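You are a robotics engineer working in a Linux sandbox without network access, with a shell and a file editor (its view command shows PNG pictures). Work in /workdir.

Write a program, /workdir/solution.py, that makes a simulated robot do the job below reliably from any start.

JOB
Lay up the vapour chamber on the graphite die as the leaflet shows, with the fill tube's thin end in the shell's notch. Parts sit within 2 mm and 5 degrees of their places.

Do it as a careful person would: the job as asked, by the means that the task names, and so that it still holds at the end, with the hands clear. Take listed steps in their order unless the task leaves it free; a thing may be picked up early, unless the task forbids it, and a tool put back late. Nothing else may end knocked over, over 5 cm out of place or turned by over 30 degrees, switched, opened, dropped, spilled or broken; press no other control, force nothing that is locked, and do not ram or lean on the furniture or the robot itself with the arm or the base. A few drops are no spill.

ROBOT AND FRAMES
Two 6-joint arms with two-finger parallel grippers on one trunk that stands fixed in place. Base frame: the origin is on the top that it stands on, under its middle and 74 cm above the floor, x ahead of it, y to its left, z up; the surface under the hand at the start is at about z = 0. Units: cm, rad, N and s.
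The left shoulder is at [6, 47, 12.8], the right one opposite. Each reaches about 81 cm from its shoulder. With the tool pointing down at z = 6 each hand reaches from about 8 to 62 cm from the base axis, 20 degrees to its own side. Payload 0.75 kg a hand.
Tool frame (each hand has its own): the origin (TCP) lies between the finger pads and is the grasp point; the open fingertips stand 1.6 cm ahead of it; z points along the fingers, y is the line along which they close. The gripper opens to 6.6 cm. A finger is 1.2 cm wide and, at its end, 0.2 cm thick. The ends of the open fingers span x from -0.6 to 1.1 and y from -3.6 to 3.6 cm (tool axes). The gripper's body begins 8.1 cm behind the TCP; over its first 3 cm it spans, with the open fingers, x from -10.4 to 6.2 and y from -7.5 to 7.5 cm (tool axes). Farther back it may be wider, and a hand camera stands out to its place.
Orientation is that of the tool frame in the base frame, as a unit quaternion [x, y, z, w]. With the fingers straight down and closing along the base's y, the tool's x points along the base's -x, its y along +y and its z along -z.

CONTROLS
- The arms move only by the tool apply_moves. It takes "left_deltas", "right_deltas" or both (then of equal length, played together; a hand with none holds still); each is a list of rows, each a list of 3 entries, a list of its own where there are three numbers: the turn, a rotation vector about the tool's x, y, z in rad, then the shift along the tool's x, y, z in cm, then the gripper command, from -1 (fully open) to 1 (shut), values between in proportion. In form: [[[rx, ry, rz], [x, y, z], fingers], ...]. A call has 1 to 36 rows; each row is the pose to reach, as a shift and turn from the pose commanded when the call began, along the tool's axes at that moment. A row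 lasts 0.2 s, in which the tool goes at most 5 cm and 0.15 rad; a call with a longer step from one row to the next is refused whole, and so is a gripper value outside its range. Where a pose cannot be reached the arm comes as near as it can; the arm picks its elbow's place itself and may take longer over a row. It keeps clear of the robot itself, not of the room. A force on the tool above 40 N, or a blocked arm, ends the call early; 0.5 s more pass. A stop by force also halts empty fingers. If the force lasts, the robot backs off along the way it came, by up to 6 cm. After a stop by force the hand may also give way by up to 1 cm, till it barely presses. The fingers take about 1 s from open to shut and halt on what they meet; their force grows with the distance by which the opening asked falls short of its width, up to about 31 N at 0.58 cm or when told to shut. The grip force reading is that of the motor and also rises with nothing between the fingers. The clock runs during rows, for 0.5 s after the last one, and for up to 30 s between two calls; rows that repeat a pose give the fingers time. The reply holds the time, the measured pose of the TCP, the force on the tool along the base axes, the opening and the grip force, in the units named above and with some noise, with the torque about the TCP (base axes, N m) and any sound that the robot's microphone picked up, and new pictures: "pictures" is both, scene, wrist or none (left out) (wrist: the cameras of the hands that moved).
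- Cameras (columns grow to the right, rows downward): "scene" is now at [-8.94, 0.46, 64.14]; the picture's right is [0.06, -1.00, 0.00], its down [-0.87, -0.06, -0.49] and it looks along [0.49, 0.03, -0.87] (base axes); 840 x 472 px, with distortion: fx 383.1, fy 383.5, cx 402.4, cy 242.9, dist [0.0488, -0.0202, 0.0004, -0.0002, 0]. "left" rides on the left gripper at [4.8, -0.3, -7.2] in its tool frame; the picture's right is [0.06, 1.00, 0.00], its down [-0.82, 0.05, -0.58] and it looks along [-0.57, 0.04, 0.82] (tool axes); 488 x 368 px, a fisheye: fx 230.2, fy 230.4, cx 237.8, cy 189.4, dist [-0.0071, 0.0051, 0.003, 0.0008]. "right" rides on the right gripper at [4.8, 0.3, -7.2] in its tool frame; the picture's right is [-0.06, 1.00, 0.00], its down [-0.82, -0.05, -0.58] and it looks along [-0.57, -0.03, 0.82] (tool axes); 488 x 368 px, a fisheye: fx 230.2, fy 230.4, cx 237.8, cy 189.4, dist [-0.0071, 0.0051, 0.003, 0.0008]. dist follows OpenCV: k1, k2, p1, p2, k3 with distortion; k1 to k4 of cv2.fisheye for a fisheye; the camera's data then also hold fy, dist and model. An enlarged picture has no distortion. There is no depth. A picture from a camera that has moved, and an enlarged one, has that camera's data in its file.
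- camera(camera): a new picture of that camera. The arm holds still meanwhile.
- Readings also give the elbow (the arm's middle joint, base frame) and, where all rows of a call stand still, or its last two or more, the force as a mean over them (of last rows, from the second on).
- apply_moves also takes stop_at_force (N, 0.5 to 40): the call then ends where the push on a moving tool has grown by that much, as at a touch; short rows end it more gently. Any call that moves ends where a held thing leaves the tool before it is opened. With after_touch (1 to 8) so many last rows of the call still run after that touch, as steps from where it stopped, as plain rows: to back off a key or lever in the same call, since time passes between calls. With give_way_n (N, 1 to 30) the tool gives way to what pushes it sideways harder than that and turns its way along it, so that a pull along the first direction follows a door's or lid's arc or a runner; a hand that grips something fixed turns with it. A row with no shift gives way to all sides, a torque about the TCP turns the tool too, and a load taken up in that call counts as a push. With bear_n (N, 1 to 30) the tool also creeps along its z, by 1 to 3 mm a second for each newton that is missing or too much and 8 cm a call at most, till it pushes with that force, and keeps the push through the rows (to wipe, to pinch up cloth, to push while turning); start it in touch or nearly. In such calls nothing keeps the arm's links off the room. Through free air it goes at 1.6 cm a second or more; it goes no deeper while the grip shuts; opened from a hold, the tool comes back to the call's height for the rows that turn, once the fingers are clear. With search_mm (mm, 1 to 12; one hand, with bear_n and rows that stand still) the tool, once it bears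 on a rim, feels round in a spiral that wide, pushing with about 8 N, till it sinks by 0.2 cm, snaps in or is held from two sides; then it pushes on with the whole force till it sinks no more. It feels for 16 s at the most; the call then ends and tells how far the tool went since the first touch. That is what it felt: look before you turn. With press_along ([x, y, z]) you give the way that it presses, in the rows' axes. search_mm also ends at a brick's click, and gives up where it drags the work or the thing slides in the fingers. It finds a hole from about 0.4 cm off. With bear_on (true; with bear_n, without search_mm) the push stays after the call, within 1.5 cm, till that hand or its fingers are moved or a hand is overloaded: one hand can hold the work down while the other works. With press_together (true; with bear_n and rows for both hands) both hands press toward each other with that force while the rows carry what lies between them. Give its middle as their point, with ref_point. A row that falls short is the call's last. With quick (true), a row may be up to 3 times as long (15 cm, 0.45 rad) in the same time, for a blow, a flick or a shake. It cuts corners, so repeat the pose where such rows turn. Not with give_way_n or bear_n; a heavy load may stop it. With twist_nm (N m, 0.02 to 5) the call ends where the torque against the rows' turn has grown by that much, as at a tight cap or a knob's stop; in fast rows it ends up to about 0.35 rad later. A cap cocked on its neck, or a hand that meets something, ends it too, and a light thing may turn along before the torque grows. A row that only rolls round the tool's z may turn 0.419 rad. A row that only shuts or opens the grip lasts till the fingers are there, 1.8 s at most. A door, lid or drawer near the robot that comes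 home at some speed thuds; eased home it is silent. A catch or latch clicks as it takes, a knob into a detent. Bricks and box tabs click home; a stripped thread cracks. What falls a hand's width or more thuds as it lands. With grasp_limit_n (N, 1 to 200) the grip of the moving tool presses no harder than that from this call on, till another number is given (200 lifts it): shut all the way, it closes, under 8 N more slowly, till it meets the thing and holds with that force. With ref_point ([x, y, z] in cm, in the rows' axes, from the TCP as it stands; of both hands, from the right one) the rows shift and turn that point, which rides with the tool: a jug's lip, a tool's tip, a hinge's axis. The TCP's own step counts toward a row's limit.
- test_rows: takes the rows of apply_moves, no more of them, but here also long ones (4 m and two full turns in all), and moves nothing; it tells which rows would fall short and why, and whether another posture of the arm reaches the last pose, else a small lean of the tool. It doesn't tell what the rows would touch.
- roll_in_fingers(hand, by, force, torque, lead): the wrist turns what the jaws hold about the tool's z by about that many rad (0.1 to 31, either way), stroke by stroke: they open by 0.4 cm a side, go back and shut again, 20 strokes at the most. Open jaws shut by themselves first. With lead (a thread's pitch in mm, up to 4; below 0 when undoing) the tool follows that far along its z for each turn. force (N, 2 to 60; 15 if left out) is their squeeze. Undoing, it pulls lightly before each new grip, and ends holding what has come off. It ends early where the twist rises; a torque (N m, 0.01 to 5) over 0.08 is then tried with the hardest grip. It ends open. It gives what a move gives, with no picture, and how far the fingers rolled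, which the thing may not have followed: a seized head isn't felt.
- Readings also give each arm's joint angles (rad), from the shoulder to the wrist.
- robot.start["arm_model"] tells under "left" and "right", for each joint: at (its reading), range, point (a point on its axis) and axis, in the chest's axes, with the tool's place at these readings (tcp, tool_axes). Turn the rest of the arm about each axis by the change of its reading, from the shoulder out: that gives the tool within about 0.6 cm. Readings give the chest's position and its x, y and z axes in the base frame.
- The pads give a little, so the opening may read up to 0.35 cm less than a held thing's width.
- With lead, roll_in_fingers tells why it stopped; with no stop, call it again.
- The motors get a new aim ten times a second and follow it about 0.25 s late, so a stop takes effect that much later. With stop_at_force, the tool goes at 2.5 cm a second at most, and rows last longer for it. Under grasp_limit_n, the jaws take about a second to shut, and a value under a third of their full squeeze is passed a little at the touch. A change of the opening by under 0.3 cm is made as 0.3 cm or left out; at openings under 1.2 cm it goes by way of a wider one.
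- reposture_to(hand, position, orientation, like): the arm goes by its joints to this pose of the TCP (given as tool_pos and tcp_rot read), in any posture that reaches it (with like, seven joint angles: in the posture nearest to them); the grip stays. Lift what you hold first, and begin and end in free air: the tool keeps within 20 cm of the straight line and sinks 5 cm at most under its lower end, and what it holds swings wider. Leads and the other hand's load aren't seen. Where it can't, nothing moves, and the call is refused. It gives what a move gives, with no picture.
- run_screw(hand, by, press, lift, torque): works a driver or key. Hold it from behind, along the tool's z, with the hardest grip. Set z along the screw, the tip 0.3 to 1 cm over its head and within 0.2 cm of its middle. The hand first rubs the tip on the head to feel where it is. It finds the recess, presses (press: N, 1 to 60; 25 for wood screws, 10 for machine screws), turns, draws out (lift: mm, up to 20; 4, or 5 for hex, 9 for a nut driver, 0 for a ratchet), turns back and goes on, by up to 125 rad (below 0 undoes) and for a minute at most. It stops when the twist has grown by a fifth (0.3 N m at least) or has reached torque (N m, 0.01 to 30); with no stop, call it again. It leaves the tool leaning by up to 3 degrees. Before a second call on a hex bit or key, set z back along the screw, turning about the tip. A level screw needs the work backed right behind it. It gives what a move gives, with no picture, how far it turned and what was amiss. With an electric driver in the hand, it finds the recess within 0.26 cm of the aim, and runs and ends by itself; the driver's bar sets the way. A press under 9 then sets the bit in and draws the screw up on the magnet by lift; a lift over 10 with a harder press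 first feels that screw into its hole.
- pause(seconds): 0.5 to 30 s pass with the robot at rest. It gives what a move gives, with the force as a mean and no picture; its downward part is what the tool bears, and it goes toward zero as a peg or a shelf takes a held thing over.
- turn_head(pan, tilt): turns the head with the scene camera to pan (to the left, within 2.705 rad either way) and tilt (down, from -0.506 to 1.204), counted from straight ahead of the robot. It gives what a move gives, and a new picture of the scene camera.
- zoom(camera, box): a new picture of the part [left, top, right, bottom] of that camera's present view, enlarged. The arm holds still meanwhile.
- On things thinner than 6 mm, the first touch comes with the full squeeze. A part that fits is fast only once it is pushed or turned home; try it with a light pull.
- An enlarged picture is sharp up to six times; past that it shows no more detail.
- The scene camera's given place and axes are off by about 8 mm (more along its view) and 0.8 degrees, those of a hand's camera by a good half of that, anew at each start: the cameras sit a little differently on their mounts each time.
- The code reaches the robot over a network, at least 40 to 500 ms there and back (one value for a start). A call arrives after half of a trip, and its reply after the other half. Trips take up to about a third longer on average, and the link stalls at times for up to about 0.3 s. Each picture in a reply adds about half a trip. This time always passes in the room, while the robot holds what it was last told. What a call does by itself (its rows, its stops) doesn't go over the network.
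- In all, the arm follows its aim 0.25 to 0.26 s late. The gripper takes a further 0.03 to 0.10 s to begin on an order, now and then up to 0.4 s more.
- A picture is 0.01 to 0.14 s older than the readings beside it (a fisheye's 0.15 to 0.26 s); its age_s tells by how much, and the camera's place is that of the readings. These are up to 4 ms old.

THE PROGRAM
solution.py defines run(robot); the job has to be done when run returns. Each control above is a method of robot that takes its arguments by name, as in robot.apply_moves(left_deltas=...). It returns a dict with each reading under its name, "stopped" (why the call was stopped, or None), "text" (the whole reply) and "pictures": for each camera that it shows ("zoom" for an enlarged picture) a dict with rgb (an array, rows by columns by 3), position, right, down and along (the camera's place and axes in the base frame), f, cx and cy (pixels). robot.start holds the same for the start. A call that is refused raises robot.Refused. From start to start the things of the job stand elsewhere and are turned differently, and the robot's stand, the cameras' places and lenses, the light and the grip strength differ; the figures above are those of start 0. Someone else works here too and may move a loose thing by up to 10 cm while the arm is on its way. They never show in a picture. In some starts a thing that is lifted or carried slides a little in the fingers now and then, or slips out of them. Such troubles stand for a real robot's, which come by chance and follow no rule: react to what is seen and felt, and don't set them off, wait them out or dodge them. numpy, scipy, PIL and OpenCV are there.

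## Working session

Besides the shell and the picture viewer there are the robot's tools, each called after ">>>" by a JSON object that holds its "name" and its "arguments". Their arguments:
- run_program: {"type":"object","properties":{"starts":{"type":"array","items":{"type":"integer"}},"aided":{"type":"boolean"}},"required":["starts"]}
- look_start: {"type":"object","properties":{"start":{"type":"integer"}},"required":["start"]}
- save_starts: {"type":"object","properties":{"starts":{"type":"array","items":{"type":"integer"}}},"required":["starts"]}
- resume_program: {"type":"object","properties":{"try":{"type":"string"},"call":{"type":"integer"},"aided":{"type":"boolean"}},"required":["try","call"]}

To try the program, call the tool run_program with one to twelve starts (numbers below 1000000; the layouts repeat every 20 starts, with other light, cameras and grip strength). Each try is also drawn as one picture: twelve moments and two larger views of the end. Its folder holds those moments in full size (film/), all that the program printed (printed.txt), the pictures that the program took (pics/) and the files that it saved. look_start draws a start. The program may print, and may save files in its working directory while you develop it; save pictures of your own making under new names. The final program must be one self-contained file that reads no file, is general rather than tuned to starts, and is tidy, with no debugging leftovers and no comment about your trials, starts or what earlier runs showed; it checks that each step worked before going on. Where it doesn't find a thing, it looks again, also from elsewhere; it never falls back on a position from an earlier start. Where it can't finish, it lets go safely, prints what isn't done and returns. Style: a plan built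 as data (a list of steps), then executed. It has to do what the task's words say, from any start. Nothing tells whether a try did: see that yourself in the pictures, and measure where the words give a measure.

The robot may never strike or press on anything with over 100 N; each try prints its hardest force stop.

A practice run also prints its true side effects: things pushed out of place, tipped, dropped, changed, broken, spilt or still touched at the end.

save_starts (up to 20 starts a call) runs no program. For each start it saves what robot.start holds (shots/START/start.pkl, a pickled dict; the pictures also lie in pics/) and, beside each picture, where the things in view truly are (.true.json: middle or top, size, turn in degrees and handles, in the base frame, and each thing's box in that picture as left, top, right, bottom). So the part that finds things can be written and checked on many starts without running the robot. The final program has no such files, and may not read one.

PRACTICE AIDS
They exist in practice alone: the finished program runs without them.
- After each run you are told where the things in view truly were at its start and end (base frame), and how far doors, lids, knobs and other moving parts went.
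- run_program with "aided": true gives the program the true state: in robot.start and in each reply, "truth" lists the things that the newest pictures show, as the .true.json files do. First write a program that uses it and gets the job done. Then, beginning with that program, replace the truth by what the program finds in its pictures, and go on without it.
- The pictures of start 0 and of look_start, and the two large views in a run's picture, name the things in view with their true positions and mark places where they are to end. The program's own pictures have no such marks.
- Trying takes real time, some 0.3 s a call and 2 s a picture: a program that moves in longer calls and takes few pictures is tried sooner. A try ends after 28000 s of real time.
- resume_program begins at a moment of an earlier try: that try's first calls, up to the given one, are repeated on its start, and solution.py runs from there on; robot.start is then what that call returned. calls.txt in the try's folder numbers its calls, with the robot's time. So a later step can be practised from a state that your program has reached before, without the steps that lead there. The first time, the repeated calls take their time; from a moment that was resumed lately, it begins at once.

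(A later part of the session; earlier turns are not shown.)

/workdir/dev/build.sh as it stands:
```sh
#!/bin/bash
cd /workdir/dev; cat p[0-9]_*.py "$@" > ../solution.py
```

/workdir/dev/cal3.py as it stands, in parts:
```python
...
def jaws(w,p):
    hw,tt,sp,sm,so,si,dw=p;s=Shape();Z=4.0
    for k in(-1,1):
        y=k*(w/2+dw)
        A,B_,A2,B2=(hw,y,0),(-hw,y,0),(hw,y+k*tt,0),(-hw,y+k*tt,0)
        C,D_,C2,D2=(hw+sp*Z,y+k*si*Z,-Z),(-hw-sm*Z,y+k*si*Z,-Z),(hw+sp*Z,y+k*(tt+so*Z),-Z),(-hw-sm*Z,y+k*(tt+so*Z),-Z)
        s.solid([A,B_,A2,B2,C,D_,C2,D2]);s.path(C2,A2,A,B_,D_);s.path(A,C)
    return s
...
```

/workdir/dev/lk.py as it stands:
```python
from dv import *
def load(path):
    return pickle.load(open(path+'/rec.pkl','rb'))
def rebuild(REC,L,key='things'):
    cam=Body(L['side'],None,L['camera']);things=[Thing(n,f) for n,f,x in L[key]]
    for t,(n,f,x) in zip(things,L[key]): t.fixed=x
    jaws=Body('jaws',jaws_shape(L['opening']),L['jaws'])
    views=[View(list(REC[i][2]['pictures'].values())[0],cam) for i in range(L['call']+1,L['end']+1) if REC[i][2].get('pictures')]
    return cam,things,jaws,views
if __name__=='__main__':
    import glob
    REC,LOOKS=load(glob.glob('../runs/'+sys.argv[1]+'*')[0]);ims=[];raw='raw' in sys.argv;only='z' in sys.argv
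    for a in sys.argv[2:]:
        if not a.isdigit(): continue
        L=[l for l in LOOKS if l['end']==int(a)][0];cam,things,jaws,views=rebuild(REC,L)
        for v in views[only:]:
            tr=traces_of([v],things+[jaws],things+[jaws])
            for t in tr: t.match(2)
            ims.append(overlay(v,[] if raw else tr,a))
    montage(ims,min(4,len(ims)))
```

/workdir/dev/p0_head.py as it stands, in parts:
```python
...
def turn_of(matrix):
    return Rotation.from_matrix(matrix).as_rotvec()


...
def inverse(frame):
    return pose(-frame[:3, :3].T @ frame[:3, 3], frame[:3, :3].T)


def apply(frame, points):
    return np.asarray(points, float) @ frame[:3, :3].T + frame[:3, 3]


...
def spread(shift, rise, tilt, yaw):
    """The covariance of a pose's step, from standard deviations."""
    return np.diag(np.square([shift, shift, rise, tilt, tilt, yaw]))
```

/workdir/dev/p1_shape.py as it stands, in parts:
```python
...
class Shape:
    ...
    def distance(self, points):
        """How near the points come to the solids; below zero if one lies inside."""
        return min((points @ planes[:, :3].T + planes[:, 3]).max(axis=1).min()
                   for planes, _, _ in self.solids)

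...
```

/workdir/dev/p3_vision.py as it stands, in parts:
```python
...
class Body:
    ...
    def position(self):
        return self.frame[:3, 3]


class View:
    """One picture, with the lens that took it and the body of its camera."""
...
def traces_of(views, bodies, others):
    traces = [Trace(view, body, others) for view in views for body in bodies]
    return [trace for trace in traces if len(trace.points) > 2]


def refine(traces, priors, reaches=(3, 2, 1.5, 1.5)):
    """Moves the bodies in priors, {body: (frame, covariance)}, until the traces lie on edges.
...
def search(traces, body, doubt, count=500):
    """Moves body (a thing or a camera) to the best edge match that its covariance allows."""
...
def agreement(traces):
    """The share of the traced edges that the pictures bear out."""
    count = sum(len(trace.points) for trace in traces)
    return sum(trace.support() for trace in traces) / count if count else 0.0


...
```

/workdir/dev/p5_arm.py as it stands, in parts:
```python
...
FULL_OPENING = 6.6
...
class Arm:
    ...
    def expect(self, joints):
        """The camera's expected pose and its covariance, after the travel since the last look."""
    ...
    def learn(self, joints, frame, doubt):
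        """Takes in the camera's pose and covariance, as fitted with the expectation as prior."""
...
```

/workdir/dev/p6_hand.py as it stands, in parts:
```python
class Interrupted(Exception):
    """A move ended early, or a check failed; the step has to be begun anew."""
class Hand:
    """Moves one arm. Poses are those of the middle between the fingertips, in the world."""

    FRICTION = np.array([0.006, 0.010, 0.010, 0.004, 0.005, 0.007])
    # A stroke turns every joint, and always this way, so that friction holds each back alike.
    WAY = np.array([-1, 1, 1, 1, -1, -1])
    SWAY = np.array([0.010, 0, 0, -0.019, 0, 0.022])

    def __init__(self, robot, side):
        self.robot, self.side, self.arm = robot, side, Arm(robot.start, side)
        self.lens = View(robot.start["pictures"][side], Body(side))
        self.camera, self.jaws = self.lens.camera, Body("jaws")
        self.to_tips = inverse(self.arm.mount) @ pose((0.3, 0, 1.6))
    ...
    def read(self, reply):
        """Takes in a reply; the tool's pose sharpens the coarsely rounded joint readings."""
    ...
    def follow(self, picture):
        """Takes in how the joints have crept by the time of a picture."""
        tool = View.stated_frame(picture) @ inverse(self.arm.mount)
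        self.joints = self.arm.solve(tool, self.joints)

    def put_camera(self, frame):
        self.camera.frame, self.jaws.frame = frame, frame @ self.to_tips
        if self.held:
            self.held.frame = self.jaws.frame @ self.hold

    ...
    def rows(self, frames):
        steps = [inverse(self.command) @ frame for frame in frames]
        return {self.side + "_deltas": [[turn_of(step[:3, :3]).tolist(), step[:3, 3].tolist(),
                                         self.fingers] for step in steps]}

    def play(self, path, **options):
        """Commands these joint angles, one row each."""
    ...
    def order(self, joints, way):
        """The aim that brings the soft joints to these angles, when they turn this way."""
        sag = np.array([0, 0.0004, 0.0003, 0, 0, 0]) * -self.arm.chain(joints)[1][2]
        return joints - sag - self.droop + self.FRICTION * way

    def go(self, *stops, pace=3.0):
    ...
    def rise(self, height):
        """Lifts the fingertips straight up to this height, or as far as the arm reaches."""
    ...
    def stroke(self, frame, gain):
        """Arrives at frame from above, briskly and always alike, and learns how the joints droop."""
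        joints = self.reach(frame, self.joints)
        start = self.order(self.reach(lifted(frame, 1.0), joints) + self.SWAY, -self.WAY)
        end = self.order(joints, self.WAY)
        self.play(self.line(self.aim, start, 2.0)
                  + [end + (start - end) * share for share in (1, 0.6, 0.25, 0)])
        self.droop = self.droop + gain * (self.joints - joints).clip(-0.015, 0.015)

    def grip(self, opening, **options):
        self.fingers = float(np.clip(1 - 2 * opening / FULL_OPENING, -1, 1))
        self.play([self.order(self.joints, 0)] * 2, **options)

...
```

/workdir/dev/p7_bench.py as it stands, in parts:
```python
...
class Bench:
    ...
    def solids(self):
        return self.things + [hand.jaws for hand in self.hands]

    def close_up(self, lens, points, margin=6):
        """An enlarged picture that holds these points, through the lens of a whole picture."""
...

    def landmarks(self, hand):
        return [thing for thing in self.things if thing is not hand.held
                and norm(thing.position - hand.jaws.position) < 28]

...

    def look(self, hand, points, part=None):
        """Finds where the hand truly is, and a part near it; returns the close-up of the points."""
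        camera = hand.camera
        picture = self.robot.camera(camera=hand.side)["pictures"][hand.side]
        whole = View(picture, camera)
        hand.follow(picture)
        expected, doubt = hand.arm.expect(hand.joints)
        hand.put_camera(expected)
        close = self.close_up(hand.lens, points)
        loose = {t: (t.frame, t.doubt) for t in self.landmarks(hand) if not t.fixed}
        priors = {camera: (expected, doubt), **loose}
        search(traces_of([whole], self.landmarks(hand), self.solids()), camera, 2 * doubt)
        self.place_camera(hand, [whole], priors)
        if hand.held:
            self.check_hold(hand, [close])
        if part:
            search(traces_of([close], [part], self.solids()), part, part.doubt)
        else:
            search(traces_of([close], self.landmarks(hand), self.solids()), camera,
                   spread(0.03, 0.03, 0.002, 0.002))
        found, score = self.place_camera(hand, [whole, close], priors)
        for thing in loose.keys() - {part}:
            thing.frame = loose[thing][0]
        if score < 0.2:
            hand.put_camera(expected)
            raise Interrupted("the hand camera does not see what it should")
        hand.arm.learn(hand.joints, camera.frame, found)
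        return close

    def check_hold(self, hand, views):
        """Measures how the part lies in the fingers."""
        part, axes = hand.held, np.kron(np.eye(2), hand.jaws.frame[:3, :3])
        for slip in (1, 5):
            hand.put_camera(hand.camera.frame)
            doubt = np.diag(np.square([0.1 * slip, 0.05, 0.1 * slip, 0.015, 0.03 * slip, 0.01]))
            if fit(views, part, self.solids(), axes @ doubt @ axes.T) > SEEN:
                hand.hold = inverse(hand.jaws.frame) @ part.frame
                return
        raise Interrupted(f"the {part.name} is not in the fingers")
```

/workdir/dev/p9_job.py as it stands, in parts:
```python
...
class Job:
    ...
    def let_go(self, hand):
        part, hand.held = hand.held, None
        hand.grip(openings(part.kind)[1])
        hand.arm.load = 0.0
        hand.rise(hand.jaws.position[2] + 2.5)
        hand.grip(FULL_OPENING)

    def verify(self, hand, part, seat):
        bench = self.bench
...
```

View /tmp/v.png

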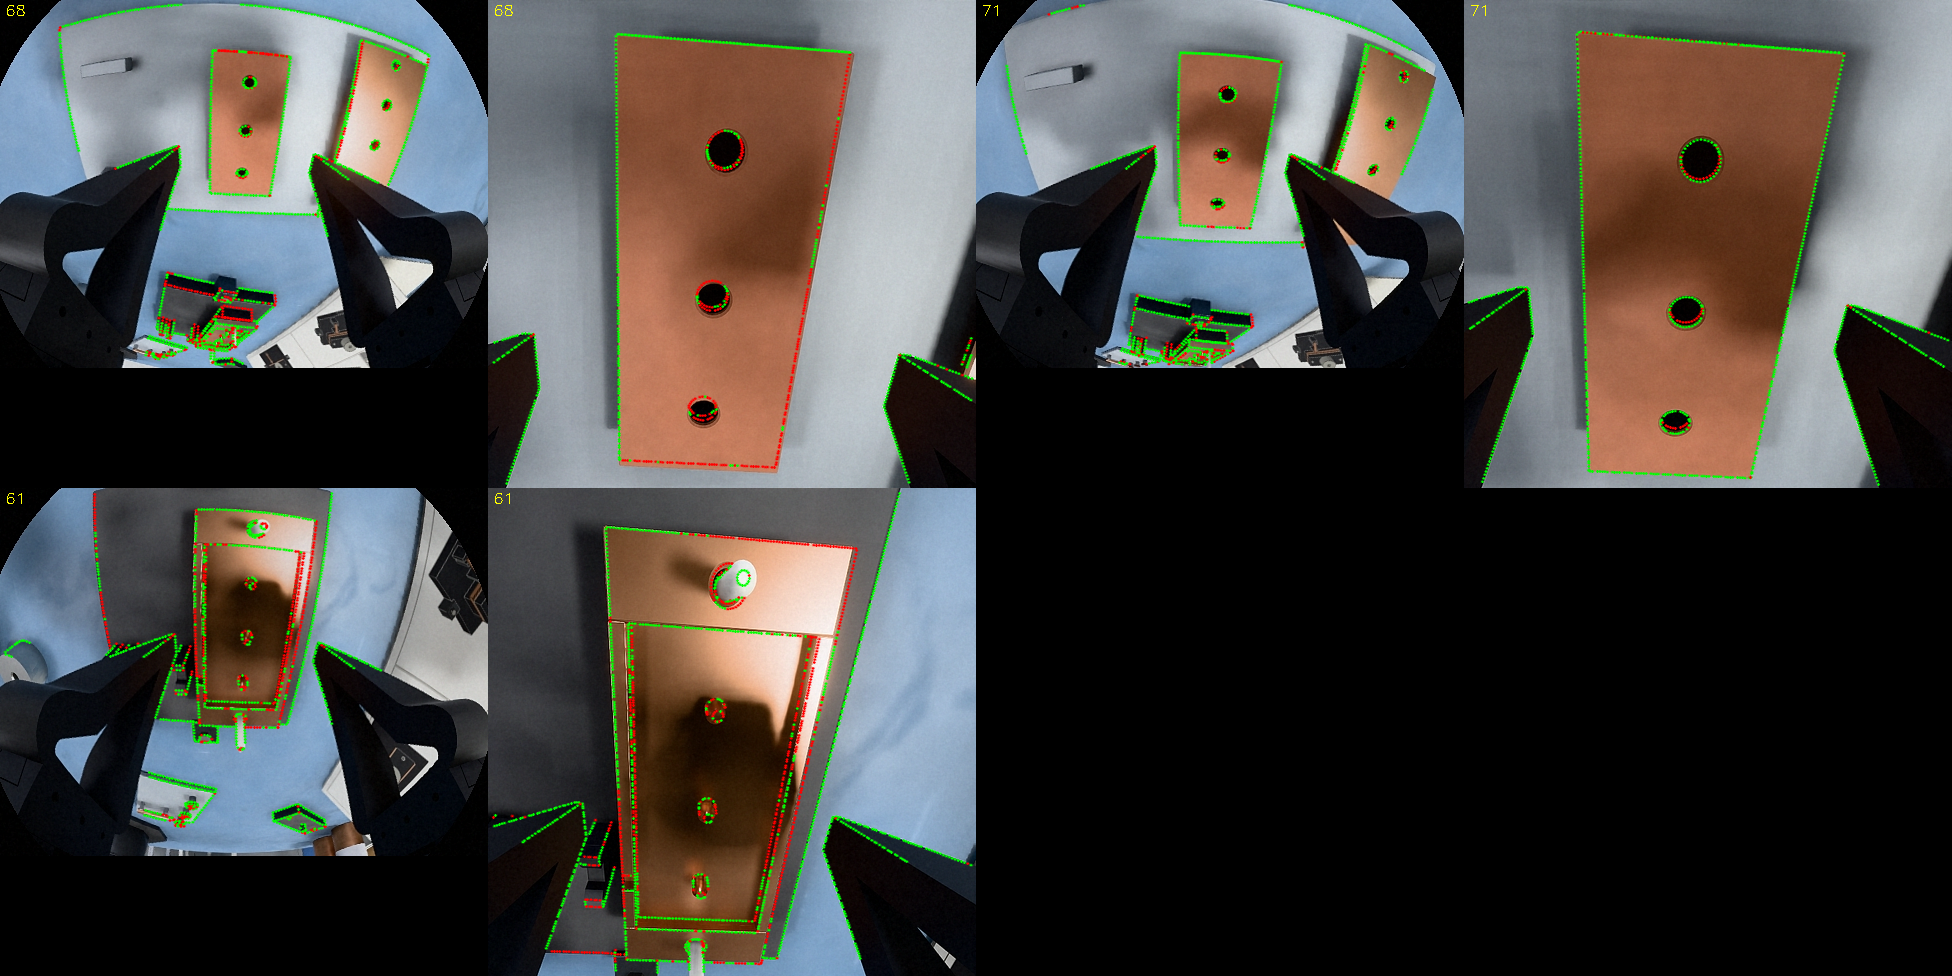

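```bash
cd /workdir/dev; python - <<'E'
s=open('p6_hand.py').read()
s=s.replace('''        return joints - sag - self.droop + self.FRICTION * way
''','''        return joints - sag - self.droop * self.LIFTING + self.FRICTION * way
''')
s=s.replace("    FRICTION = np.array([0.006, 0.010, 0.010, 0.004, 0.005, 0.007])\n","    FRICTION = np.array([0.006, 0.010, 0.010, 0.004, 0.004, 0.007])\n    LIFTING = np.array([0, 1, 1, 0, 0, 0])\n")
s=s.replace("        end = self.order(joints, self.WAY)\n","        end = self.order(joints, self.WAY) - self.droop * (1 - self.LIFTING)\n")
s=s.replace('''        self.fingers = float(np.clip(1 - 2 * opening / FULL_OPENING, -1, 1))
        self.play([self.order(self.joints, 0)] * 2, **options)''','''        """Opens or shuts the fingers, with the arm's aim eased first so that it does not creep."""
        self.play([self.order(self.joints, 0)])
        self.fingers = float(np.clip(1 - 2 * opening / FULL_OPENING, -1, 1))
        self.play([self.aim] * 2, **options)''')
s=s.replace('''        return {self.side + "_deltas": [[turn_of(step[:3, :3]).tolist(), step[:3, 3].tolist(),
                                         self.fingers] for step in steps]}''','''        return {self.side + "_deltas": [[turn_of(step[:3, :3]).round(7).tolist(),
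                                         step[:3, 3].round(6).tolist(), self.fingers]
                                        for step in steps]}''')
open('p6_hand.py','w').write(s)

s=open('p7_bench.py').read()
a=s.index('    def landmarks');b=s.index('    def check_hold')
s=s[:a]+'''    def look(self, hand, points, part=None):
        """Finds where the hand truly is, by a loose part and what lies near it, or by the die.

        Returns a close-up of the points.
        """
        camera = hand.camera
        picture = self.robot.camera(camera=hand.side)["pictures"][hand.side]
        whole = View(picture, camera)
        hand.follow(picture)
        expected, doubt = hand.arm.expect(hand.joints)
        hand.put_camera(expected)
        close = self.close_up(hand.lens, points)
        if part:
            marks = [thing for thing in self.things if (thing.name == "die" or not thing.fixed)
                     and thing.shape.distance(apply(inverse(thing.frame), [part.position])) < 12]
        else:
            marks = [thing for thing in self.things if thing.fixed]
        priors = {camera: (expected, doubt), **{m: (m.frame, m.doubt) for m in marks if part}}

        def traces(*views, of=marks):
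            hand.put_camera(camera.frame)
            return traces_of(views, of, self.solids())

        search(traces(whole), camera, 2 * doubt)
        refine(traces(whole), priors)
        if part:
            search(traces(close, of=[part]), part, part.doubt + spread(0, 0.12, 0.008, 0))
        else:
            search(traces(close), camera, spread(0.05, 0.05, 0.003, 0.003))
        if hand.held:
            self.check_hold(hand, [close])
        final = traces(whole, close)
        found = refine(final, priors)[:6, :6]
        for mark in priors.keys() - {camera, part}:
            mark.frame = priors[mark][0]
        if agreement(final) < 0.2:
            hand.put_camera(expected)
            raise Interrupted("the hand camera does not see what it should")
        hand.arm.learn(hand.joints, camera.frame, found)
        hand.put_camera(camera.frame)
        return close

'''+s[b:]
open('p7_bench.py','w').write(s)
s=open('p9_job.py').read()
s=s.replace('''        hand.rise(hand.jaws.position[2] + 2.5)
        hand.grip(FULL_OPENING)
''','''        hand.rise(hand.jaws.position[2] + 2.5)
        if hand.opening < 5:
            hand.grip(FULL_OPENING)
''')
open('p9_job.py','w').write(s)
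E
./build.sh dbg.py
```

```text
(no output)
```

>>> {"name": "run_program", "arguments": {"starts": [0,5]}}

```text
start 0: the program ran to its end; ended at 151 s after 131 calls; force stops 0; side effects: none; picture: runs/012_start0/film.png
truly, at the start (base frame, cm): milled shell middle [4.0, 25.1, 2.3], turned -94.0 degrees; holed wick middle [12.4, 24.5, 1.9], turned -94.0 degrees; sintered ring middle [21.2, -19.0, 2.0], turned -95.0 degrees; sintered ring middle [20.8, -23.5, 2.0], turned -95.0 degrees; sintered ring middle [20.3, -27.9, 2.0], turned -95.0 degrees; fill tube middle [16.3, -25.3, 2.2], turned -95.0 degrees; closing sheet middle [20.9, 23.9, 1.9], turned -94.0 degrees; pressure block middle [5.6, -12.6, 1.5], turned 106.0 degrees; ring weight middle [30.2, -12.5, 1.3], turned -46.0 degrees; lay-up leaflet middle [46.6, 16.0, 13.3], turned -91.0 degrees; pegged board middle [18.2, -23.2, 1.1], turned -95.0 degrees; ribbed board middle [12.4, 24.5, 0.9], turned -94.0 degrees; mesh roll middle [53.0, -42.0, 8.0], turned -80.0 degrees; mesh roll middle [51.5, -51.5, 8.0], turned -105.0 degrees
truly, at the end (base frame, cm): milled shell middle [25.0, 4.9, 3.9], turned -90.0 degrees; holed wick middle [25.1, 4.9, 3.7], turned -90.0 degrees; sintered ring middle [25.1, 7.7, 4.0], turned -90.0 degrees; sintered ring middle [20.8, -23.4, 2.0], turned -95.0 degrees; sintered ring middle [20.3, -27.9, 2.0], turned -95.0 degrees; fill tube middle [16.3, -25.3, 2.2], turned -95.0 degrees; closing sheet middle [20.9, 23.9, 1.9], turned -94.0 degrees; pressure block middle [5.6, -12.6, 1.5], turned 106.0 degrees; ring weight middle [30.2, -12.5, 1.3], turned -46.0 degrees; lay-up leaflet middle [46.6, 16.0, 13.3], turned -91.0 degrees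; ribbed board middle [12.4, 24.5, 0.9], turned -94.0 degrees; pegged board middle [18.2, -23.2, 1.1], turned -95.0 degrees; shell carton middle [49.5, 55.0, 5.5], turned -86.0 degrees
27]    shift 7.33 [ 1.2  1.4 76. ] mm [ 0.1 -0.1 -0.2] deg F [0.4, -0.4, -5.4]
[111 129] look r [24.9   6.87  9.16] innov [ 2.4 -4.6 -0.6] mm [-0.2  0.4 -0.2] deg  die:0.52 shel:0.38 wick:0.30 ring:0.57 hold [-0.39 -0.   -0.16] d [-2.3  0.4 -0.4] mm [ 0.6  0.4 -0.1] deg 2.6s
[113 133]    stroke [1.2 0.2 2.6] mm [0.2 0.2 0. ] deg
[114 135]    stroke [ 1.5 -0.6 -0.5] mm [ 0.1 -0.1  0.1] deg
[116 135] look r [24.66  7.34  5.3 ] innov [-1.2  2.8  0.7] mm [ 0.4 -0.1  0. ] deg  shel:0.45 wick:0.27 ring:0.50 hold [-0.39 -0.   -0.18] d [ 0.1  0.  -0.2] mm [ 0.  -0.1 -0. ] deg 2.6s
[117 138]    stroke [0.4 0.1 0.1] mm [ 0.1  0.2 -0.3] deg
[119 138] look r [24.64  6.99  4.37] innov [-0.3 -1.5 -0.5] mm [-0.2 -0.1 -0.2] deg  shel:0.48 wick:0.40 ring:0.52 hold [-0.37  0.   -0.22] d [ 0.1  0.1 -0.4] mm [-0.1  0.4  0. ] deg 2.2s
[120 141]    stroke [-1.   0.2 -0.9] mm [-0.1 -0.2  0.1] deg
[121 142]    stroke [ 0.2 -0.5 -0.8] mm [-0.   0.1 -0. ] deg
[122 143]    shift -0.57 [ 0.2  1.  -3.3] mm [ 0.3 -0.  -0. ] deg F [0.7, 1.9, 4.2]
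[124 143] look r [24.64  6.99  3.94] innov [-0.4 -2.  -0.3] mm [-0.2 -0.1  0.1] deg  shel:0.43 wick:0.73 ring:0.55 hold [-0.37  0.   -0.23] d [ 0.1  0.  -0.1] mm [ 0.1  0.1 -0. ] deg 3.6s
[124 143] LET GO [24.76  7.28  4.24]
[126 146]    grip 2.8 -> 2.83 0.0 [1.3 2.  0.2] mm [ 0.1 -0.2 -0.1] deg
[127 148]    shift 2.50 [-0.1  0.4 22.9] mm [-0.5  0.3 -0. ] deg F [-0.2, 0.8, -6.0]
[129 150]    grip 6.6 -> 6.6 0.0 [-0.2 -1.2  0.5] mm [-0.3  0.1  0.1] deg
[131 150] look r [24.69  7.    6.26] innov [-0.3 -1.1 -0.4] mm [ 0.3 -0.  -0.2] deg  shel:0.41 wick:0.32 ring:0.17  2.4s
[131 150] VERIFY ring [24.79  7.32  3.88] [ 0.2 -1.1  1.6] mm [-0.3  0.4 -0. ] deg
Traceback (most recent call last):
  File "solution.py", line 1432, in run
    try: _run(Tap(robot))
         ~~~~^^^^^^^^^^^^
  File "solution.py", line 1357, in run
    job.do(step)
    ~~~~~~^^^^^^
  File "solution.py", line 1350, in do
    self.verify(grasp.hand, part, seat @ grasp.at_seat)
    ~~~~~~~~~~~^^^^^^^^^^^^^^^^^^^^^^^^^^^^^^^^^^^^^^^^
  File "solution.py", line 1379, in <lambda>
    f=getattr(cls,name);setattr(cls,name,lambda *a,**k:w(f,*a,**k))
                                                       ~^^^^^^^^^^
  File "solution.py", line 1427, in _
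    try: return f(j,h,p,seat)
                ~^^^^^^^^^^^^
  File "solution.py", line 1337, in verify
    raise Interrupted(f"the {part.name} is not on its seat")
<run_path>.Interrupted: the ring is not on its seat

[131 150] real 291 s

start 5: the program ran to its end; ended at 235 s after 191 calls; force stops 0; side effects: none; picture: runs/012_start5/film.png
truly, at the start (base frame, cm): milled shell middle [15.0, 25.1, 2.3], turned -74.0 degrees; holed wick middle [23.1, 27.4, 1.9], turned -74.0 degrees; sintered ring middle [25.0, -24.5, 2.0], turned -108.0 degrees; sintered ring middle [23.6, -28.8, 2.0], turned -108.0 degrees; sintered ring middle [22.2, -33.0, 2.0], turned -108.0 degrees; fill tube middle [18.9, -29.6, 2.2], turned -108.0 degrees; closing sheet middle [31.3, 29.7, 1.9], turned -74.0 degrees; pressure block middle [43.2, -35.0, 1.5], turned -49.0 degrees; ring weight middle [9.3, -4.4, 1.3], turned 122.0 degrees; lay-up leaflet middle [52.1, -2.3, 13.3], turned -89.0 degrees; pegged board middle [21.2, -27.9, 1.1], turned -108.0 degrees; ribbed board middle [23.1, 27.4, 0.9], turned -74.0 degrees; mesh roll middle [58.0, -47.0, 8.0], turned -80.0 degrees
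truly, at the end (base frame, cm): milled shell middle [30.0, 0.0, 3.9], turned -90.0 degrees; holed wick middle [30.1, 0.0, 3.7], turned -90.0 degrees; sintered ring middle [30.2, 1.0, 4.0], turned -90.0 degrees; sintered ring middle [30.0, 2.8, 4.0], turned 113.0 degrees; sintered ring middle [22.1, -33.0, 2.0], turned -108.0 degrees; fill tube middle [18.8, -29.6, 2.2], turned -108.0 degrees; closing sheet middle [31.3, 29.7, 1.9], turned -74.0 degrees; pressure block middle [43.2, -35.0, 1.5], turned -49.0 degrees; ring weight middle [9.3, -4.4, 1.3], turned 122.0 degrees; lay-up leaflet middle [52.1, -2.3, 13.3], turned -89.0 degrees; ribbed board middle [23.1, 27.4, 0.9], turned -74.0 degrees; pegged board middle [21.0, -27.9, 1.1], turned -108.0 degrees; shell carton middle [54.5, 50.0, 5.5], turned -86.0 degrees
1 219]    stroke [ 0.1 -0.5 -1.5] mm [-0.1  0.1 -0.1] deg
[172 221]    stroke [-0.1 -0.4 -0.6] mm [-0.  0. -0.] deg
[173 222]    shift -0.84 [ 0.9  2.4 -2.1] mm [ 0.5 -0.2  0.1] deg F [-0.1, -3.2, 6.9]
[175 222] look r [30.31  0.99  4.3 ] innov [-1.9  1.8  0.4] mm [-0.1 -0.2  0.1] deg  ring:0.32 ring:0.37 hold [ 0.02  0.   -0.14] d [-0. -0.  0.] mm [ 1.   5.5 -0. ] deg 4.3s
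[176 224]    shift -0.62 [ 3.1  1.2 -1. ] mm [ 0.7 -0.4  0. ] deg F [-1.2, -3.0, 4.0]
[178 224] look r [30.48  1.33  4.17] innov [-1.4  2.2 -0.2] mm [ 0. -0. -0.] deg  shel:0.49 wick:0.11 ring:0.50 ring:0.47 hold [ 0.07  0.   -0.22] d [ 0.5 -0.  -0.8] mm [ 0.8  4.2 -0.1] deg 4.0s
[179 226]    shift -0.46 [ 1.9 -0.4 -1.3] mm [ 0.1 -0.1  0. ] deg F [-6.8, -14.3, 2.6]
[181 226] look r [30.53  1.44  4.05] innov [-1.3  1.5  0. ] mm [-0.1  0.1 -0.1] deg  shel:0.35 wick:0.13 ring:0.43 hold [ 0.06 -0.   -0.2 ] d [-0.1 -0.   0.2] mm [-0.   8.4  0. ] deg 3.5s
[182 228]    shift -0.28 [ 2.3 -0.1 -1.8] mm [ 0.3 -0.2  0. ] deg F [-4.0, -11.3, -0.2]
[184 228] look r [30.62  1.64  3.85] innov [-1.4  2.1 -0.2] mm [ 0.  -0.  -0.1] deg  shel:0.50 wick:0.13 ring:0.49 hold [ 0.11  0.   -0.27] d [ 0.5  0.  -0.8] mm [-0.2  1.4  0. ] deg 2.4s
[184 228] LET GO [30.57  1.53  4.12]
[186 231]    grip 2.8 -> 2.83 0.1 [ 2.6 -0.3  1.6] mm [ 0.3 -0.2 -0. ] deg
[187 232]    shift 2.50 [ 0.1  2.4 24.8] mm [ 0.   0.1 -0. ] deg F [-0.6, 0.4, -5.8]
[189 235]    grip 6.6 -> 6.59 0.1 [0.4 1.7 3. ] mm [ 0.5 -0.1 -0. ] deg
[191 235] look r [30.77  2.14  6.8 ] innov [-1.5  1.3  0.2] mm [ 0.  -0.   0.2] deg  shel:0.47 wick:0.07 ring:0.36 ring:0.09  1.8s
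[191 235] VERIFY ring [30.42  0.52  3.75] [ 0.3 -0.7  0.3] mm [ 0.3 -0.2  0. ] deg
Traceback (most recent call last):
  File "solution.py", line 1432, in run
    try: _run(Tap(robot))
         ~~~~^^^^^^^^^^^^
  File "solution.py", line 1357, in run
    job.do(step)
    ~~~~~~^^^^^^
  File "solution.py", line 1350, in do
    self.verify(grasp.hand, part, seat @ grasp.at_seat)
    ~~~~~~~~~~~^^^^^^^^^^^^^^^^^^^^^^^^^^^^^^^^^^^^^^^^
  File "solution.py", line 1379, in <lambda>
    f=getattr(cls,name);setattr(cls,name,lambda *a,**k:w(f,*a,**k))
                                                       ~^^^^^^^^^^
  File "solution.py", line 1427, in _
    try: return f(j,h,p,seat)
                ~^^^^^^^^^^^^
  File "solution.py", line 1337, in verify
    raise Interrupted(f"the {part.name} is not on its seat")
<run_path>.Interrupted: the ring is not on its seat

[191 235] real 459 s
```

```bash
cd /workdir/dev; wc -l p*.py dbg.py lk.py; cat build.sh; cat p0_head.py p1_shape.py p2_parts.py
```

```text
   87 p0_head.py
  105 p1_shape.py
  159 p2_parts.py
  247 p3_vision.py
   77 p4_detect.py
  107 p5_arm.py
  157 p6_hand.py
  178 p7_bench.py
   79 p8_grasp.py
  163 p9_job.py
   54 pshapes.py
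   76 dbg.py
   20 lk.py
 1509 total
#!/bin/bash
cd /workdir/dev; cat p[0-9]_*.py "$@" > ../solution.py
"""Lays up the vapour chamber on the graphite die, in the order of the leaflet.

Every part is located by fitting its edges in the camera pictures. The hand camera measures
where the hand truly is and how the part lies in the fingers; the arm is corrected until the
part stands over its place, and the result is checked before the next step. Units: cm, rad, N.
"""
from dataclasses import dataclass
from functools import partial
from itertools import product

import cv2
import numpy as np
from scipy.linalg import block_diag
from scipy.spatial import ConvexHull, KDTree
from scipy.spatial.transform import Rotation

UP = np.array([0.0, 0.0, 1.0])


# ---------------------------------------------------------------- geometry

def turn(vector):
    return Rotation.from_rotvec(vector).as_matrix()


def turn_of(matrix):
    return Rotation.from_matrix(matrix).as_rotvec()


def pose(position=(0, 0, 0), rotation=None):
    result = np.eye(4)
    result[:3, 3] = position
    if rotation is not None:
        result[:3, :3] = rotation
    return result


def flat(x, y, z, yaw):
    return pose((x, y, z), turn(UP * yaw))


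def inverse(frame):
    return pose(-frame[:3, :3].T @ frame[:3, 3], frame[:3, :3].T)


def apply(frame, points):
    return np.asarray(points, float) @ frame[:3, :3].T + frame[:3, 3]


def nudge(frame, step):
    """The frame shifted by step[:3] and turned about its origin by step[3:], in outer axes."""
    return pose(frame[:3, 3] + step[:3], turn(step[3:]) @ frame[:3, :3])


def gap(frame, other):
    """The step that nudges other onto frame."""
    return np.r_[frame[:3, 3] - other[:3, 3], turn_of(frame[:3, :3] @ other[:3, :3].T)]


def lifted(frame, height):
    return pose(frame[:3, 3] + UP * height, frame[:3, :3])


def yaw_of(frame):
    return np.arctan2(frame[1, 0], frame[0, 0])


def tilt_of(frame):
    return np.arccos(np.clip(frame[2, 2], -1, 1))


def wrap(angle, period=2 * np.pi):
    return (angle + period / 2) % period - period / 2


def norm(vector, axis=None):
    return np.linalg.norm(vector, axis=axis)


def unit(vectors):
    return vectors / (np.linalg.norm(vectors, axis=-1, keepdims=True) + 1e-12)


def spread(shift, rise, tilt, yaw):
    """The covariance of a pose's step, from standard deviations."""
    return np.diag(np.square([shift, shift, rise, tilt, tilt, yaw]))


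# ---------------------------------------------------------------- shapes

class Shape:
    """A rigid thing: points on its edges, round flanks, and convex solids that hide edges."""

    PITCH = 0.06

    def __init__(self, halo=-0.012):
        self.points, self.tangents = np.zeros((0, 3)), np.zeros((0, 3))
        self.flanks, self.solids = [], []
        self.halo = halo

    def add(self, points, tangents):
        self.points = np.vstack([self.points, points])
        self.tangents = np.vstack([self.tangents, np.broadcast_to(tangents, points.shape)])

    @classmethod
    def along(cls, start, end):
        count = max(2, int(norm(end - start) / cls.PITCH + 0.37))
        return start + np.outer((np.arange(count) + 0.5) / count, end - start)

    def path(self, *corners):
        corners = np.array(corners, float)
        for start, end in zip(corners, corners[1:]):
            self.add(self.along(start, end), unit(end - start))

    def rectangle(self, xs, ys, z):
        self.path(*[(xs[i], ys[j], z) for i, j in ((0, 0), (1, 0), (1, 1), (0, 1), (0, 0))])

    @staticmethod
    def spokes(axis, count):
        first = unit(np.cross(axis, [1.0, 0.0, 0.0]))
        angles = np.arange(count) * 2 * np.pi / count
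        return np.outer(np.cos(angles), first) + np.outer(np.sin(angles), np.cross(axis, first))

    def circle(self, centre, radius, axis=UP):
        spokes = self.spokes(axis, max(16, int(2 * np.pi * radius / self.PITCH)))
        self.add(np.asarray(centre) + radius * spokes, np.cross(axis, spokes))

    def solid(self, corners, bores=()):
        """A convex solid; bores are upright holes (x, y, radius) through it."""
        corners = np.array(corners, float)
        planes = np.unique(ConvexHull(corners).equations.round(6), axis=0)
        self.solids.append((planes, bores, corners))

    def box(self, xs, ys, zs, bores=(), foot=True, edges=True):
        self.solid([(x, y, z) for x in xs for y in ys for z in zs], bores)
        if edges:
            for z in zs[0 if foot else 1:]:
                self.rectangle(xs, ys, z)
            for x in xs:
                for y in ys:
                    self.path((x, y, zs[0]), (x, y, zs[1]))

    def lathe(self, origin, profile, rims, axis=UP, bores=()):
        """A convex turned solid from (height, radius) pairs; rims tells which show an edge."""
        axis = np.asarray(axis, float)
        rings = [(np.asarray(origin) + axis * height, radius) for height, radius in profile]
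        self.solid(np.vstack([c + r * self.spokes(axis, 12) for c, r in rings]), bores)
        self.flanks += list(zip(rings, rings[1:]))
        for index in rims:
            self.circle(*rings[index], axis)

    def edges(self, eye):
        """Edge points and tangents, with the outlines of the round flanks as seen from eye."""
        points, tangents = [self.points], [self.tangents]
        for (start, r0), (end, r1) in self.flanks:
            axis, length = unit(end - start), norm(end - start)
            height = (eye - start) @ axis
            toward = eye - start - axis * height
            cosine = (r0 + (r1 - r0) * height / length) / (norm(toward) + 1e-9)
            if abs(cosine) < 0.9:
                for sine in np.array([-1, 1]) * np.sqrt(1 - cosine ** 2):
                    spoke = cosine * unit(toward) + sine * np.cross(axis, unit(toward))
                    a, b = start + r0 * spoke, end + r1 * spoke
                    points.append(self.along(a, b))
                    tangents.append(np.broadcast_to(unit(b - a), points[-1].shape))
        return np.vstack(points), np.vstack(tangents)

    def hides(self, points, eye, margin):
        """Which points are hidden from eye by the solids, grown by margin."""
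        hidden = np.zeros(len(points), bool)
        rays = eye - points
        for planes, bores, _ in self.solids:
            slope = rays @ planes[:, :3].T
            slope[np.abs(slope) < 1e-9] = 1e-9
            cut = (margin - planes[:, 3] - points @ planes[:, :3].T) / slope
            enter = np.where(slope < 0, cut, 0).max(axis=1).clip(0)
            leave = np.where(slope > 0, cut, 1).min(axis=1).clip(None, 1)
            hit = enter < leave
            for x, y, radius in bores:
                ends = [points[:, :2] + rays[:, :2] * t[:, None] - (x, y) for t in (enter, leave)]
                hit &= np.maximum(norm(ends[0], 1), norm(ends[1], 1)) > radius - margin
            hidden |= hit
        return hidden

    def distance(self, points):
        """How near the points come to the solids; below zero if one lies inside."""
        return min((points @ planes[:, :3].T + planes[:, 3]).max(axis=1).min()
                   for planes, _, _ in self.solids)

    def corners(self):
        return np.vstack([corners for _, _, corners in self.solids])


# ---------------------------------------------------------------- the things of the job
# Frames: x along the length, z up from the underside. The die's origin lies on the bench between
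# its pins, with the forks toward -y; the tube lies along y, about its axis, thin end toward +y.

PIN_X, POST_X, NOTCH_X = 5.4, 2.8, 2.6
DIE_TOP, BED_TOP, PIN_TOP, FORK_TOP = 1.6, 3.2, 6.62, 4.22
FLOOR, RIM, POST_TOP = 0.3, 0.95, 1.2
WICK_H, RING_H, SHEET_H, BLOCK_H, PEG_TOP, WEIGHT_H = 0.2, 0.4, 0.25, 1.6, 3.0, 2.6
TUBE_R, TUBE_Y, TUBE_Z = 0.4, -5.05, 3.8
RACK_TOP = 1.8
SIDES = (-1, 1)
POSTS = [k * POST_X for k in (-1, 0, 1)]
PIN_HOLES = [(k * PIN_X, 0.3) for k in SIDES]


def die_shape():
    shape = Shape()
    shape.box((-8.48, 8.48), (-9.18, 4.18), (0, DIE_TOP))
    shape.box((-6.2, 6.2), (-1.88, 1.88), (DIE_TOP, BED_TOP))
    for k in SIDES:
        shape.lathe((k * PIN_X, 0, 0), [(BED_TOP, 0.255), (PIN_TOP - 0.25, 0.255), (PIN_TOP, 0.1)],
                    rims=[0, 2])
        shape.box((k * 8.13, k * 10.5), (-3.48, -1.52), (DIE_TOP, 2.0), foot=False)
        shape.box((k * 8.5, k * 10.5), (-3.48, -1.52), (0, DIE_TOP), edges=False)
        shape.path(*[(k * 9.6 + 0.565 * np.sin(a), -2.5 + 0.565 * np.cos(a), 2.43)
                     for a in np.arange(7) * np.pi / 3])
    saddle = TUBE_Z - TUBE_R
    prong = [(0.44, saddle), (0.44, 3.83), (0.7, FORK_TOP), (1.0, FORK_TOP), (1.0, saddle)]
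    for ys in ((-3.9, -3.3), (-7.5, -6.9)):
        shape.box((NOTCH_X - 1, NOTCH_X + 1), ys, (DIE_TOP, saddle), edges=False)
        for k in SIDES:
            shape.solid([(NOTCH_X + k * x, y, z) for y in ys for x, z in prong])
            shape.rectangle((NOTCH_X + k * 0.7, NOTCH_X + k), ys, FORK_TOP)
            for y in ys:
                shape.path((NOTCH_X + k, y, DIE_TOP), (NOTCH_X + k, y, FORK_TOP))
    shape.box((NOTCH_X - 1, NOTCH_X + 1), (-8.55, -8.0), (DIE_TOP, 3.87), foot=False)
    return shape


def shell_shape():
    shape = Shape()
    length, width, cavity = (-6.2, 6.2), (-2.6, 2.6), ((-4.6, 4.6), (-2.2, 2.2))
    shape.box(cavity[0], width, (0, FLOOR), edges=False)
    for k in SIDES:
        shape.box((k * 4.6, k * 6.2), width, (0, RIM), [(k * PIN_X, 0, 0.4)], edges=False)
        shape.box(cavity[0], (k * 2.2, k * 2.6), (0, RIM), edges=False)
        shape.circle((k * PIN_X, 0, RIM), 0.395)
        shape.circle((k * PIN_X, 0, RIM - 0.1), 0.3)
        x = NOTCH_X + k * 0.3
        shape.path((x, -2.2, RIM), (x, -2.6, RIM), (x, -2.6, 0.35), (NOTCH_X, -2.6, 0.35))
        for y in width:
            shape.path((k * 6.2, y, 0), (k * 6.2, y, RIM))
    for z in (0, RIM):
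        shape.rectangle(length, width, z)
    for z in (FLOOR, RIM):
        shape.rectangle(*cavity, z)
    for x in POSTS:
        shape.lathe((x, 0, 0), [(FLOOR, 0.25), (POST_TOP - 0.18, 0.25), (POST_TOP, 0.13)],
                    rims=[0, 2])
    return shape


def plate_shape(length, width, height, holes, chamfer=0.0):
    shape = Shape()
    shape.box((-length / 2, length / 2), (-width / 2, width / 2), (0, height),
              [(x, 0, radius + chamfer) for x, radius in holes])
    for x, radius in holes:
        shape.circle((x, 0, height), radius + chamfer)
        shape.circle((x, 0, height - chamfer if chamfer else 0), radius)
    return shape


def block_shape():
    shape = plate_shape(12.8, 4.6, BLOCK_H, PIN_HOLES, 0.1)
    shape.lathe((0, 0, 0), [(BLOCK_H, 0.4), (PEG_TOP - 0.3, 0.4), (PEG_TOP, 0.2)], rims=[0, 2])
    return shape


def ring_shape(radius, height, bore, chamfer):
    shape = Shape()
    shape.lathe((0, 0, 0), [(0, radius), (height, radius)], [0, 1], bores=[(0, 0, bore + chamfer)])
    shape.circle((0, 0, height), bore + chamfer)
    shape.circle((0, 0, height - chamfer), bore)
    return shape


def tube_shape():
    shape = Shape()
    shape.lathe((0, 0, 0), [(-2.85, TUBE_R), (1.8, TUBE_R), (2.15, 0.245)], [0], axis=(0, 1, 0))
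    shape.lathe((0, 0, 0), [(2.15, 0.245), (2.85, 0.245)], [1], axis=(0, 1, 0))
    return shape


def finger_corner(opening, side, front, outer, up):
    """A point on a finger's edge, in the tool's axes about the middle between the fingertips."""
    x = 0.5 + 0.193 * up if front else -0.5 - 0.368 * up
    y = opening / 2 - 0.008 + (0.167 + 0.463 * up if outer else 0.107 * up)
    return x, side * y, -up


def finger_points(opening, heights):
    return np.array([finger_corner(opening, side, front, outer, up)
                     for side in SIDES for front in (0, 1) for outer in (0, 1) for up in heights])


def jaws_shape(opening):
    shape = Shape(halo=0.06)
    for side in SIDES:
        corner = partial(finger_corner, opening, side)
        shape.solid([corner(f, o, up) for f in (0, 1) for o in (0, 1) for up in (0, 5)])
        shape.path(corner(1, 1, 3), corner(1, 1, 0), corner(1, 0, 0), corner(0, 0, 0),
                   corner(0, 0, 3))
        shape.path(corner(1, 0, 0), corner(1, 0, 3))
        shape.solid([(x, side * (opening / 2 + y), z) for x in (-3.2, 2.6) for y in (0.4, 2.7)
                     for z in (-5, -9.7)])
    return shape


@dataclass
class Kind:
    """How a sort of thing looks, and how it is held."""
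    shape: Shape
    colour: str
    size: tuple                 # its footprint
    top: float                  # the height of its upper face
    period: float = np.pi       # its symmetry about z; 0 if it is round
    rest: float = 0.0           # the height at which it lies ready
    grip: tuple = (0, 0, 0)     # where the fingertips take it
    squeeze: float = 0.0
    mass: float = 0.0
    middle: tuple = (0, 0, 0)   # the middle of its footprint

    @property
    def width(self):
        return min(self.size)


KINDS = {
    "die": Kind(die_shape(), "dark", (17, 13.4), DIE_TOP, 2 * np.pi, middle=(0, -2.5, 0)),
    "ribbed board": Kind(plate_shape(14.38, 24.96, 0.68, []), "plain", (14.4, 25), 0.68),
    "pegged board": Kind(plate_shape(14, 9.96, 0.6, []), "plain", (14, 10), 0.6),
    "shell": Kind(shell_shape(), "copper", (12.4, 5.2), RIM, 2 * np.pi, RACK_TOP,
                  grip=(0, 0, 0.05), squeeze=25, mass=0.3),
    "sheet": Kind(plate_shape(12.4, 5.2, SHEET_H, [(x, 0.345) for x in POSTS] + PIN_HOLES),
                  "copper", (12.4, 5.2), SHEET_H, np.pi, RACK_TOP,
                  grip=(0, 0, -0.3), squeeze=15, mass=0.14),
    "wick": Kind(plate_shape(8.9, 4.0, WICK_H, [(x, 0.33) for x in POSTS]),
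                 "copper", (8.9, 4.0), WICK_H, np.pi, RACK_TOP,
                 grip=(0, 0, -0.2), squeeze=10, mass=0.03),
    "block": Kind(block_shape(), "dark", (12.8, 4.6), BLOCK_H,
                  grip=(0, 0, 0.6), squeeze=25, mass=0.17),
    "weight": Kind(ring_shape(2.5, WEIGHT_H, 0.455, 0.15), "metal", (5, 5), WEIGHT_H, 0,
                   grip=(0, 0, 1.2), squeeze=30, mass=0.39),
    "ring": Kind(ring_shape(0.795, RING_H, 0.3, 0.08), "copper", (1.6, 1.6), RING_H, 0, RACK_TOP,
                 grip=(0, 0, -0.12), squeeze=10),
    "tube": Kind(tube_shape(), "copper", (0.8, 5.7), 0, 2 * np.pi, RACK_TOP + TUBE_R,
                 grip=(0, -0.35, -0.45), squeeze=12),
}
```

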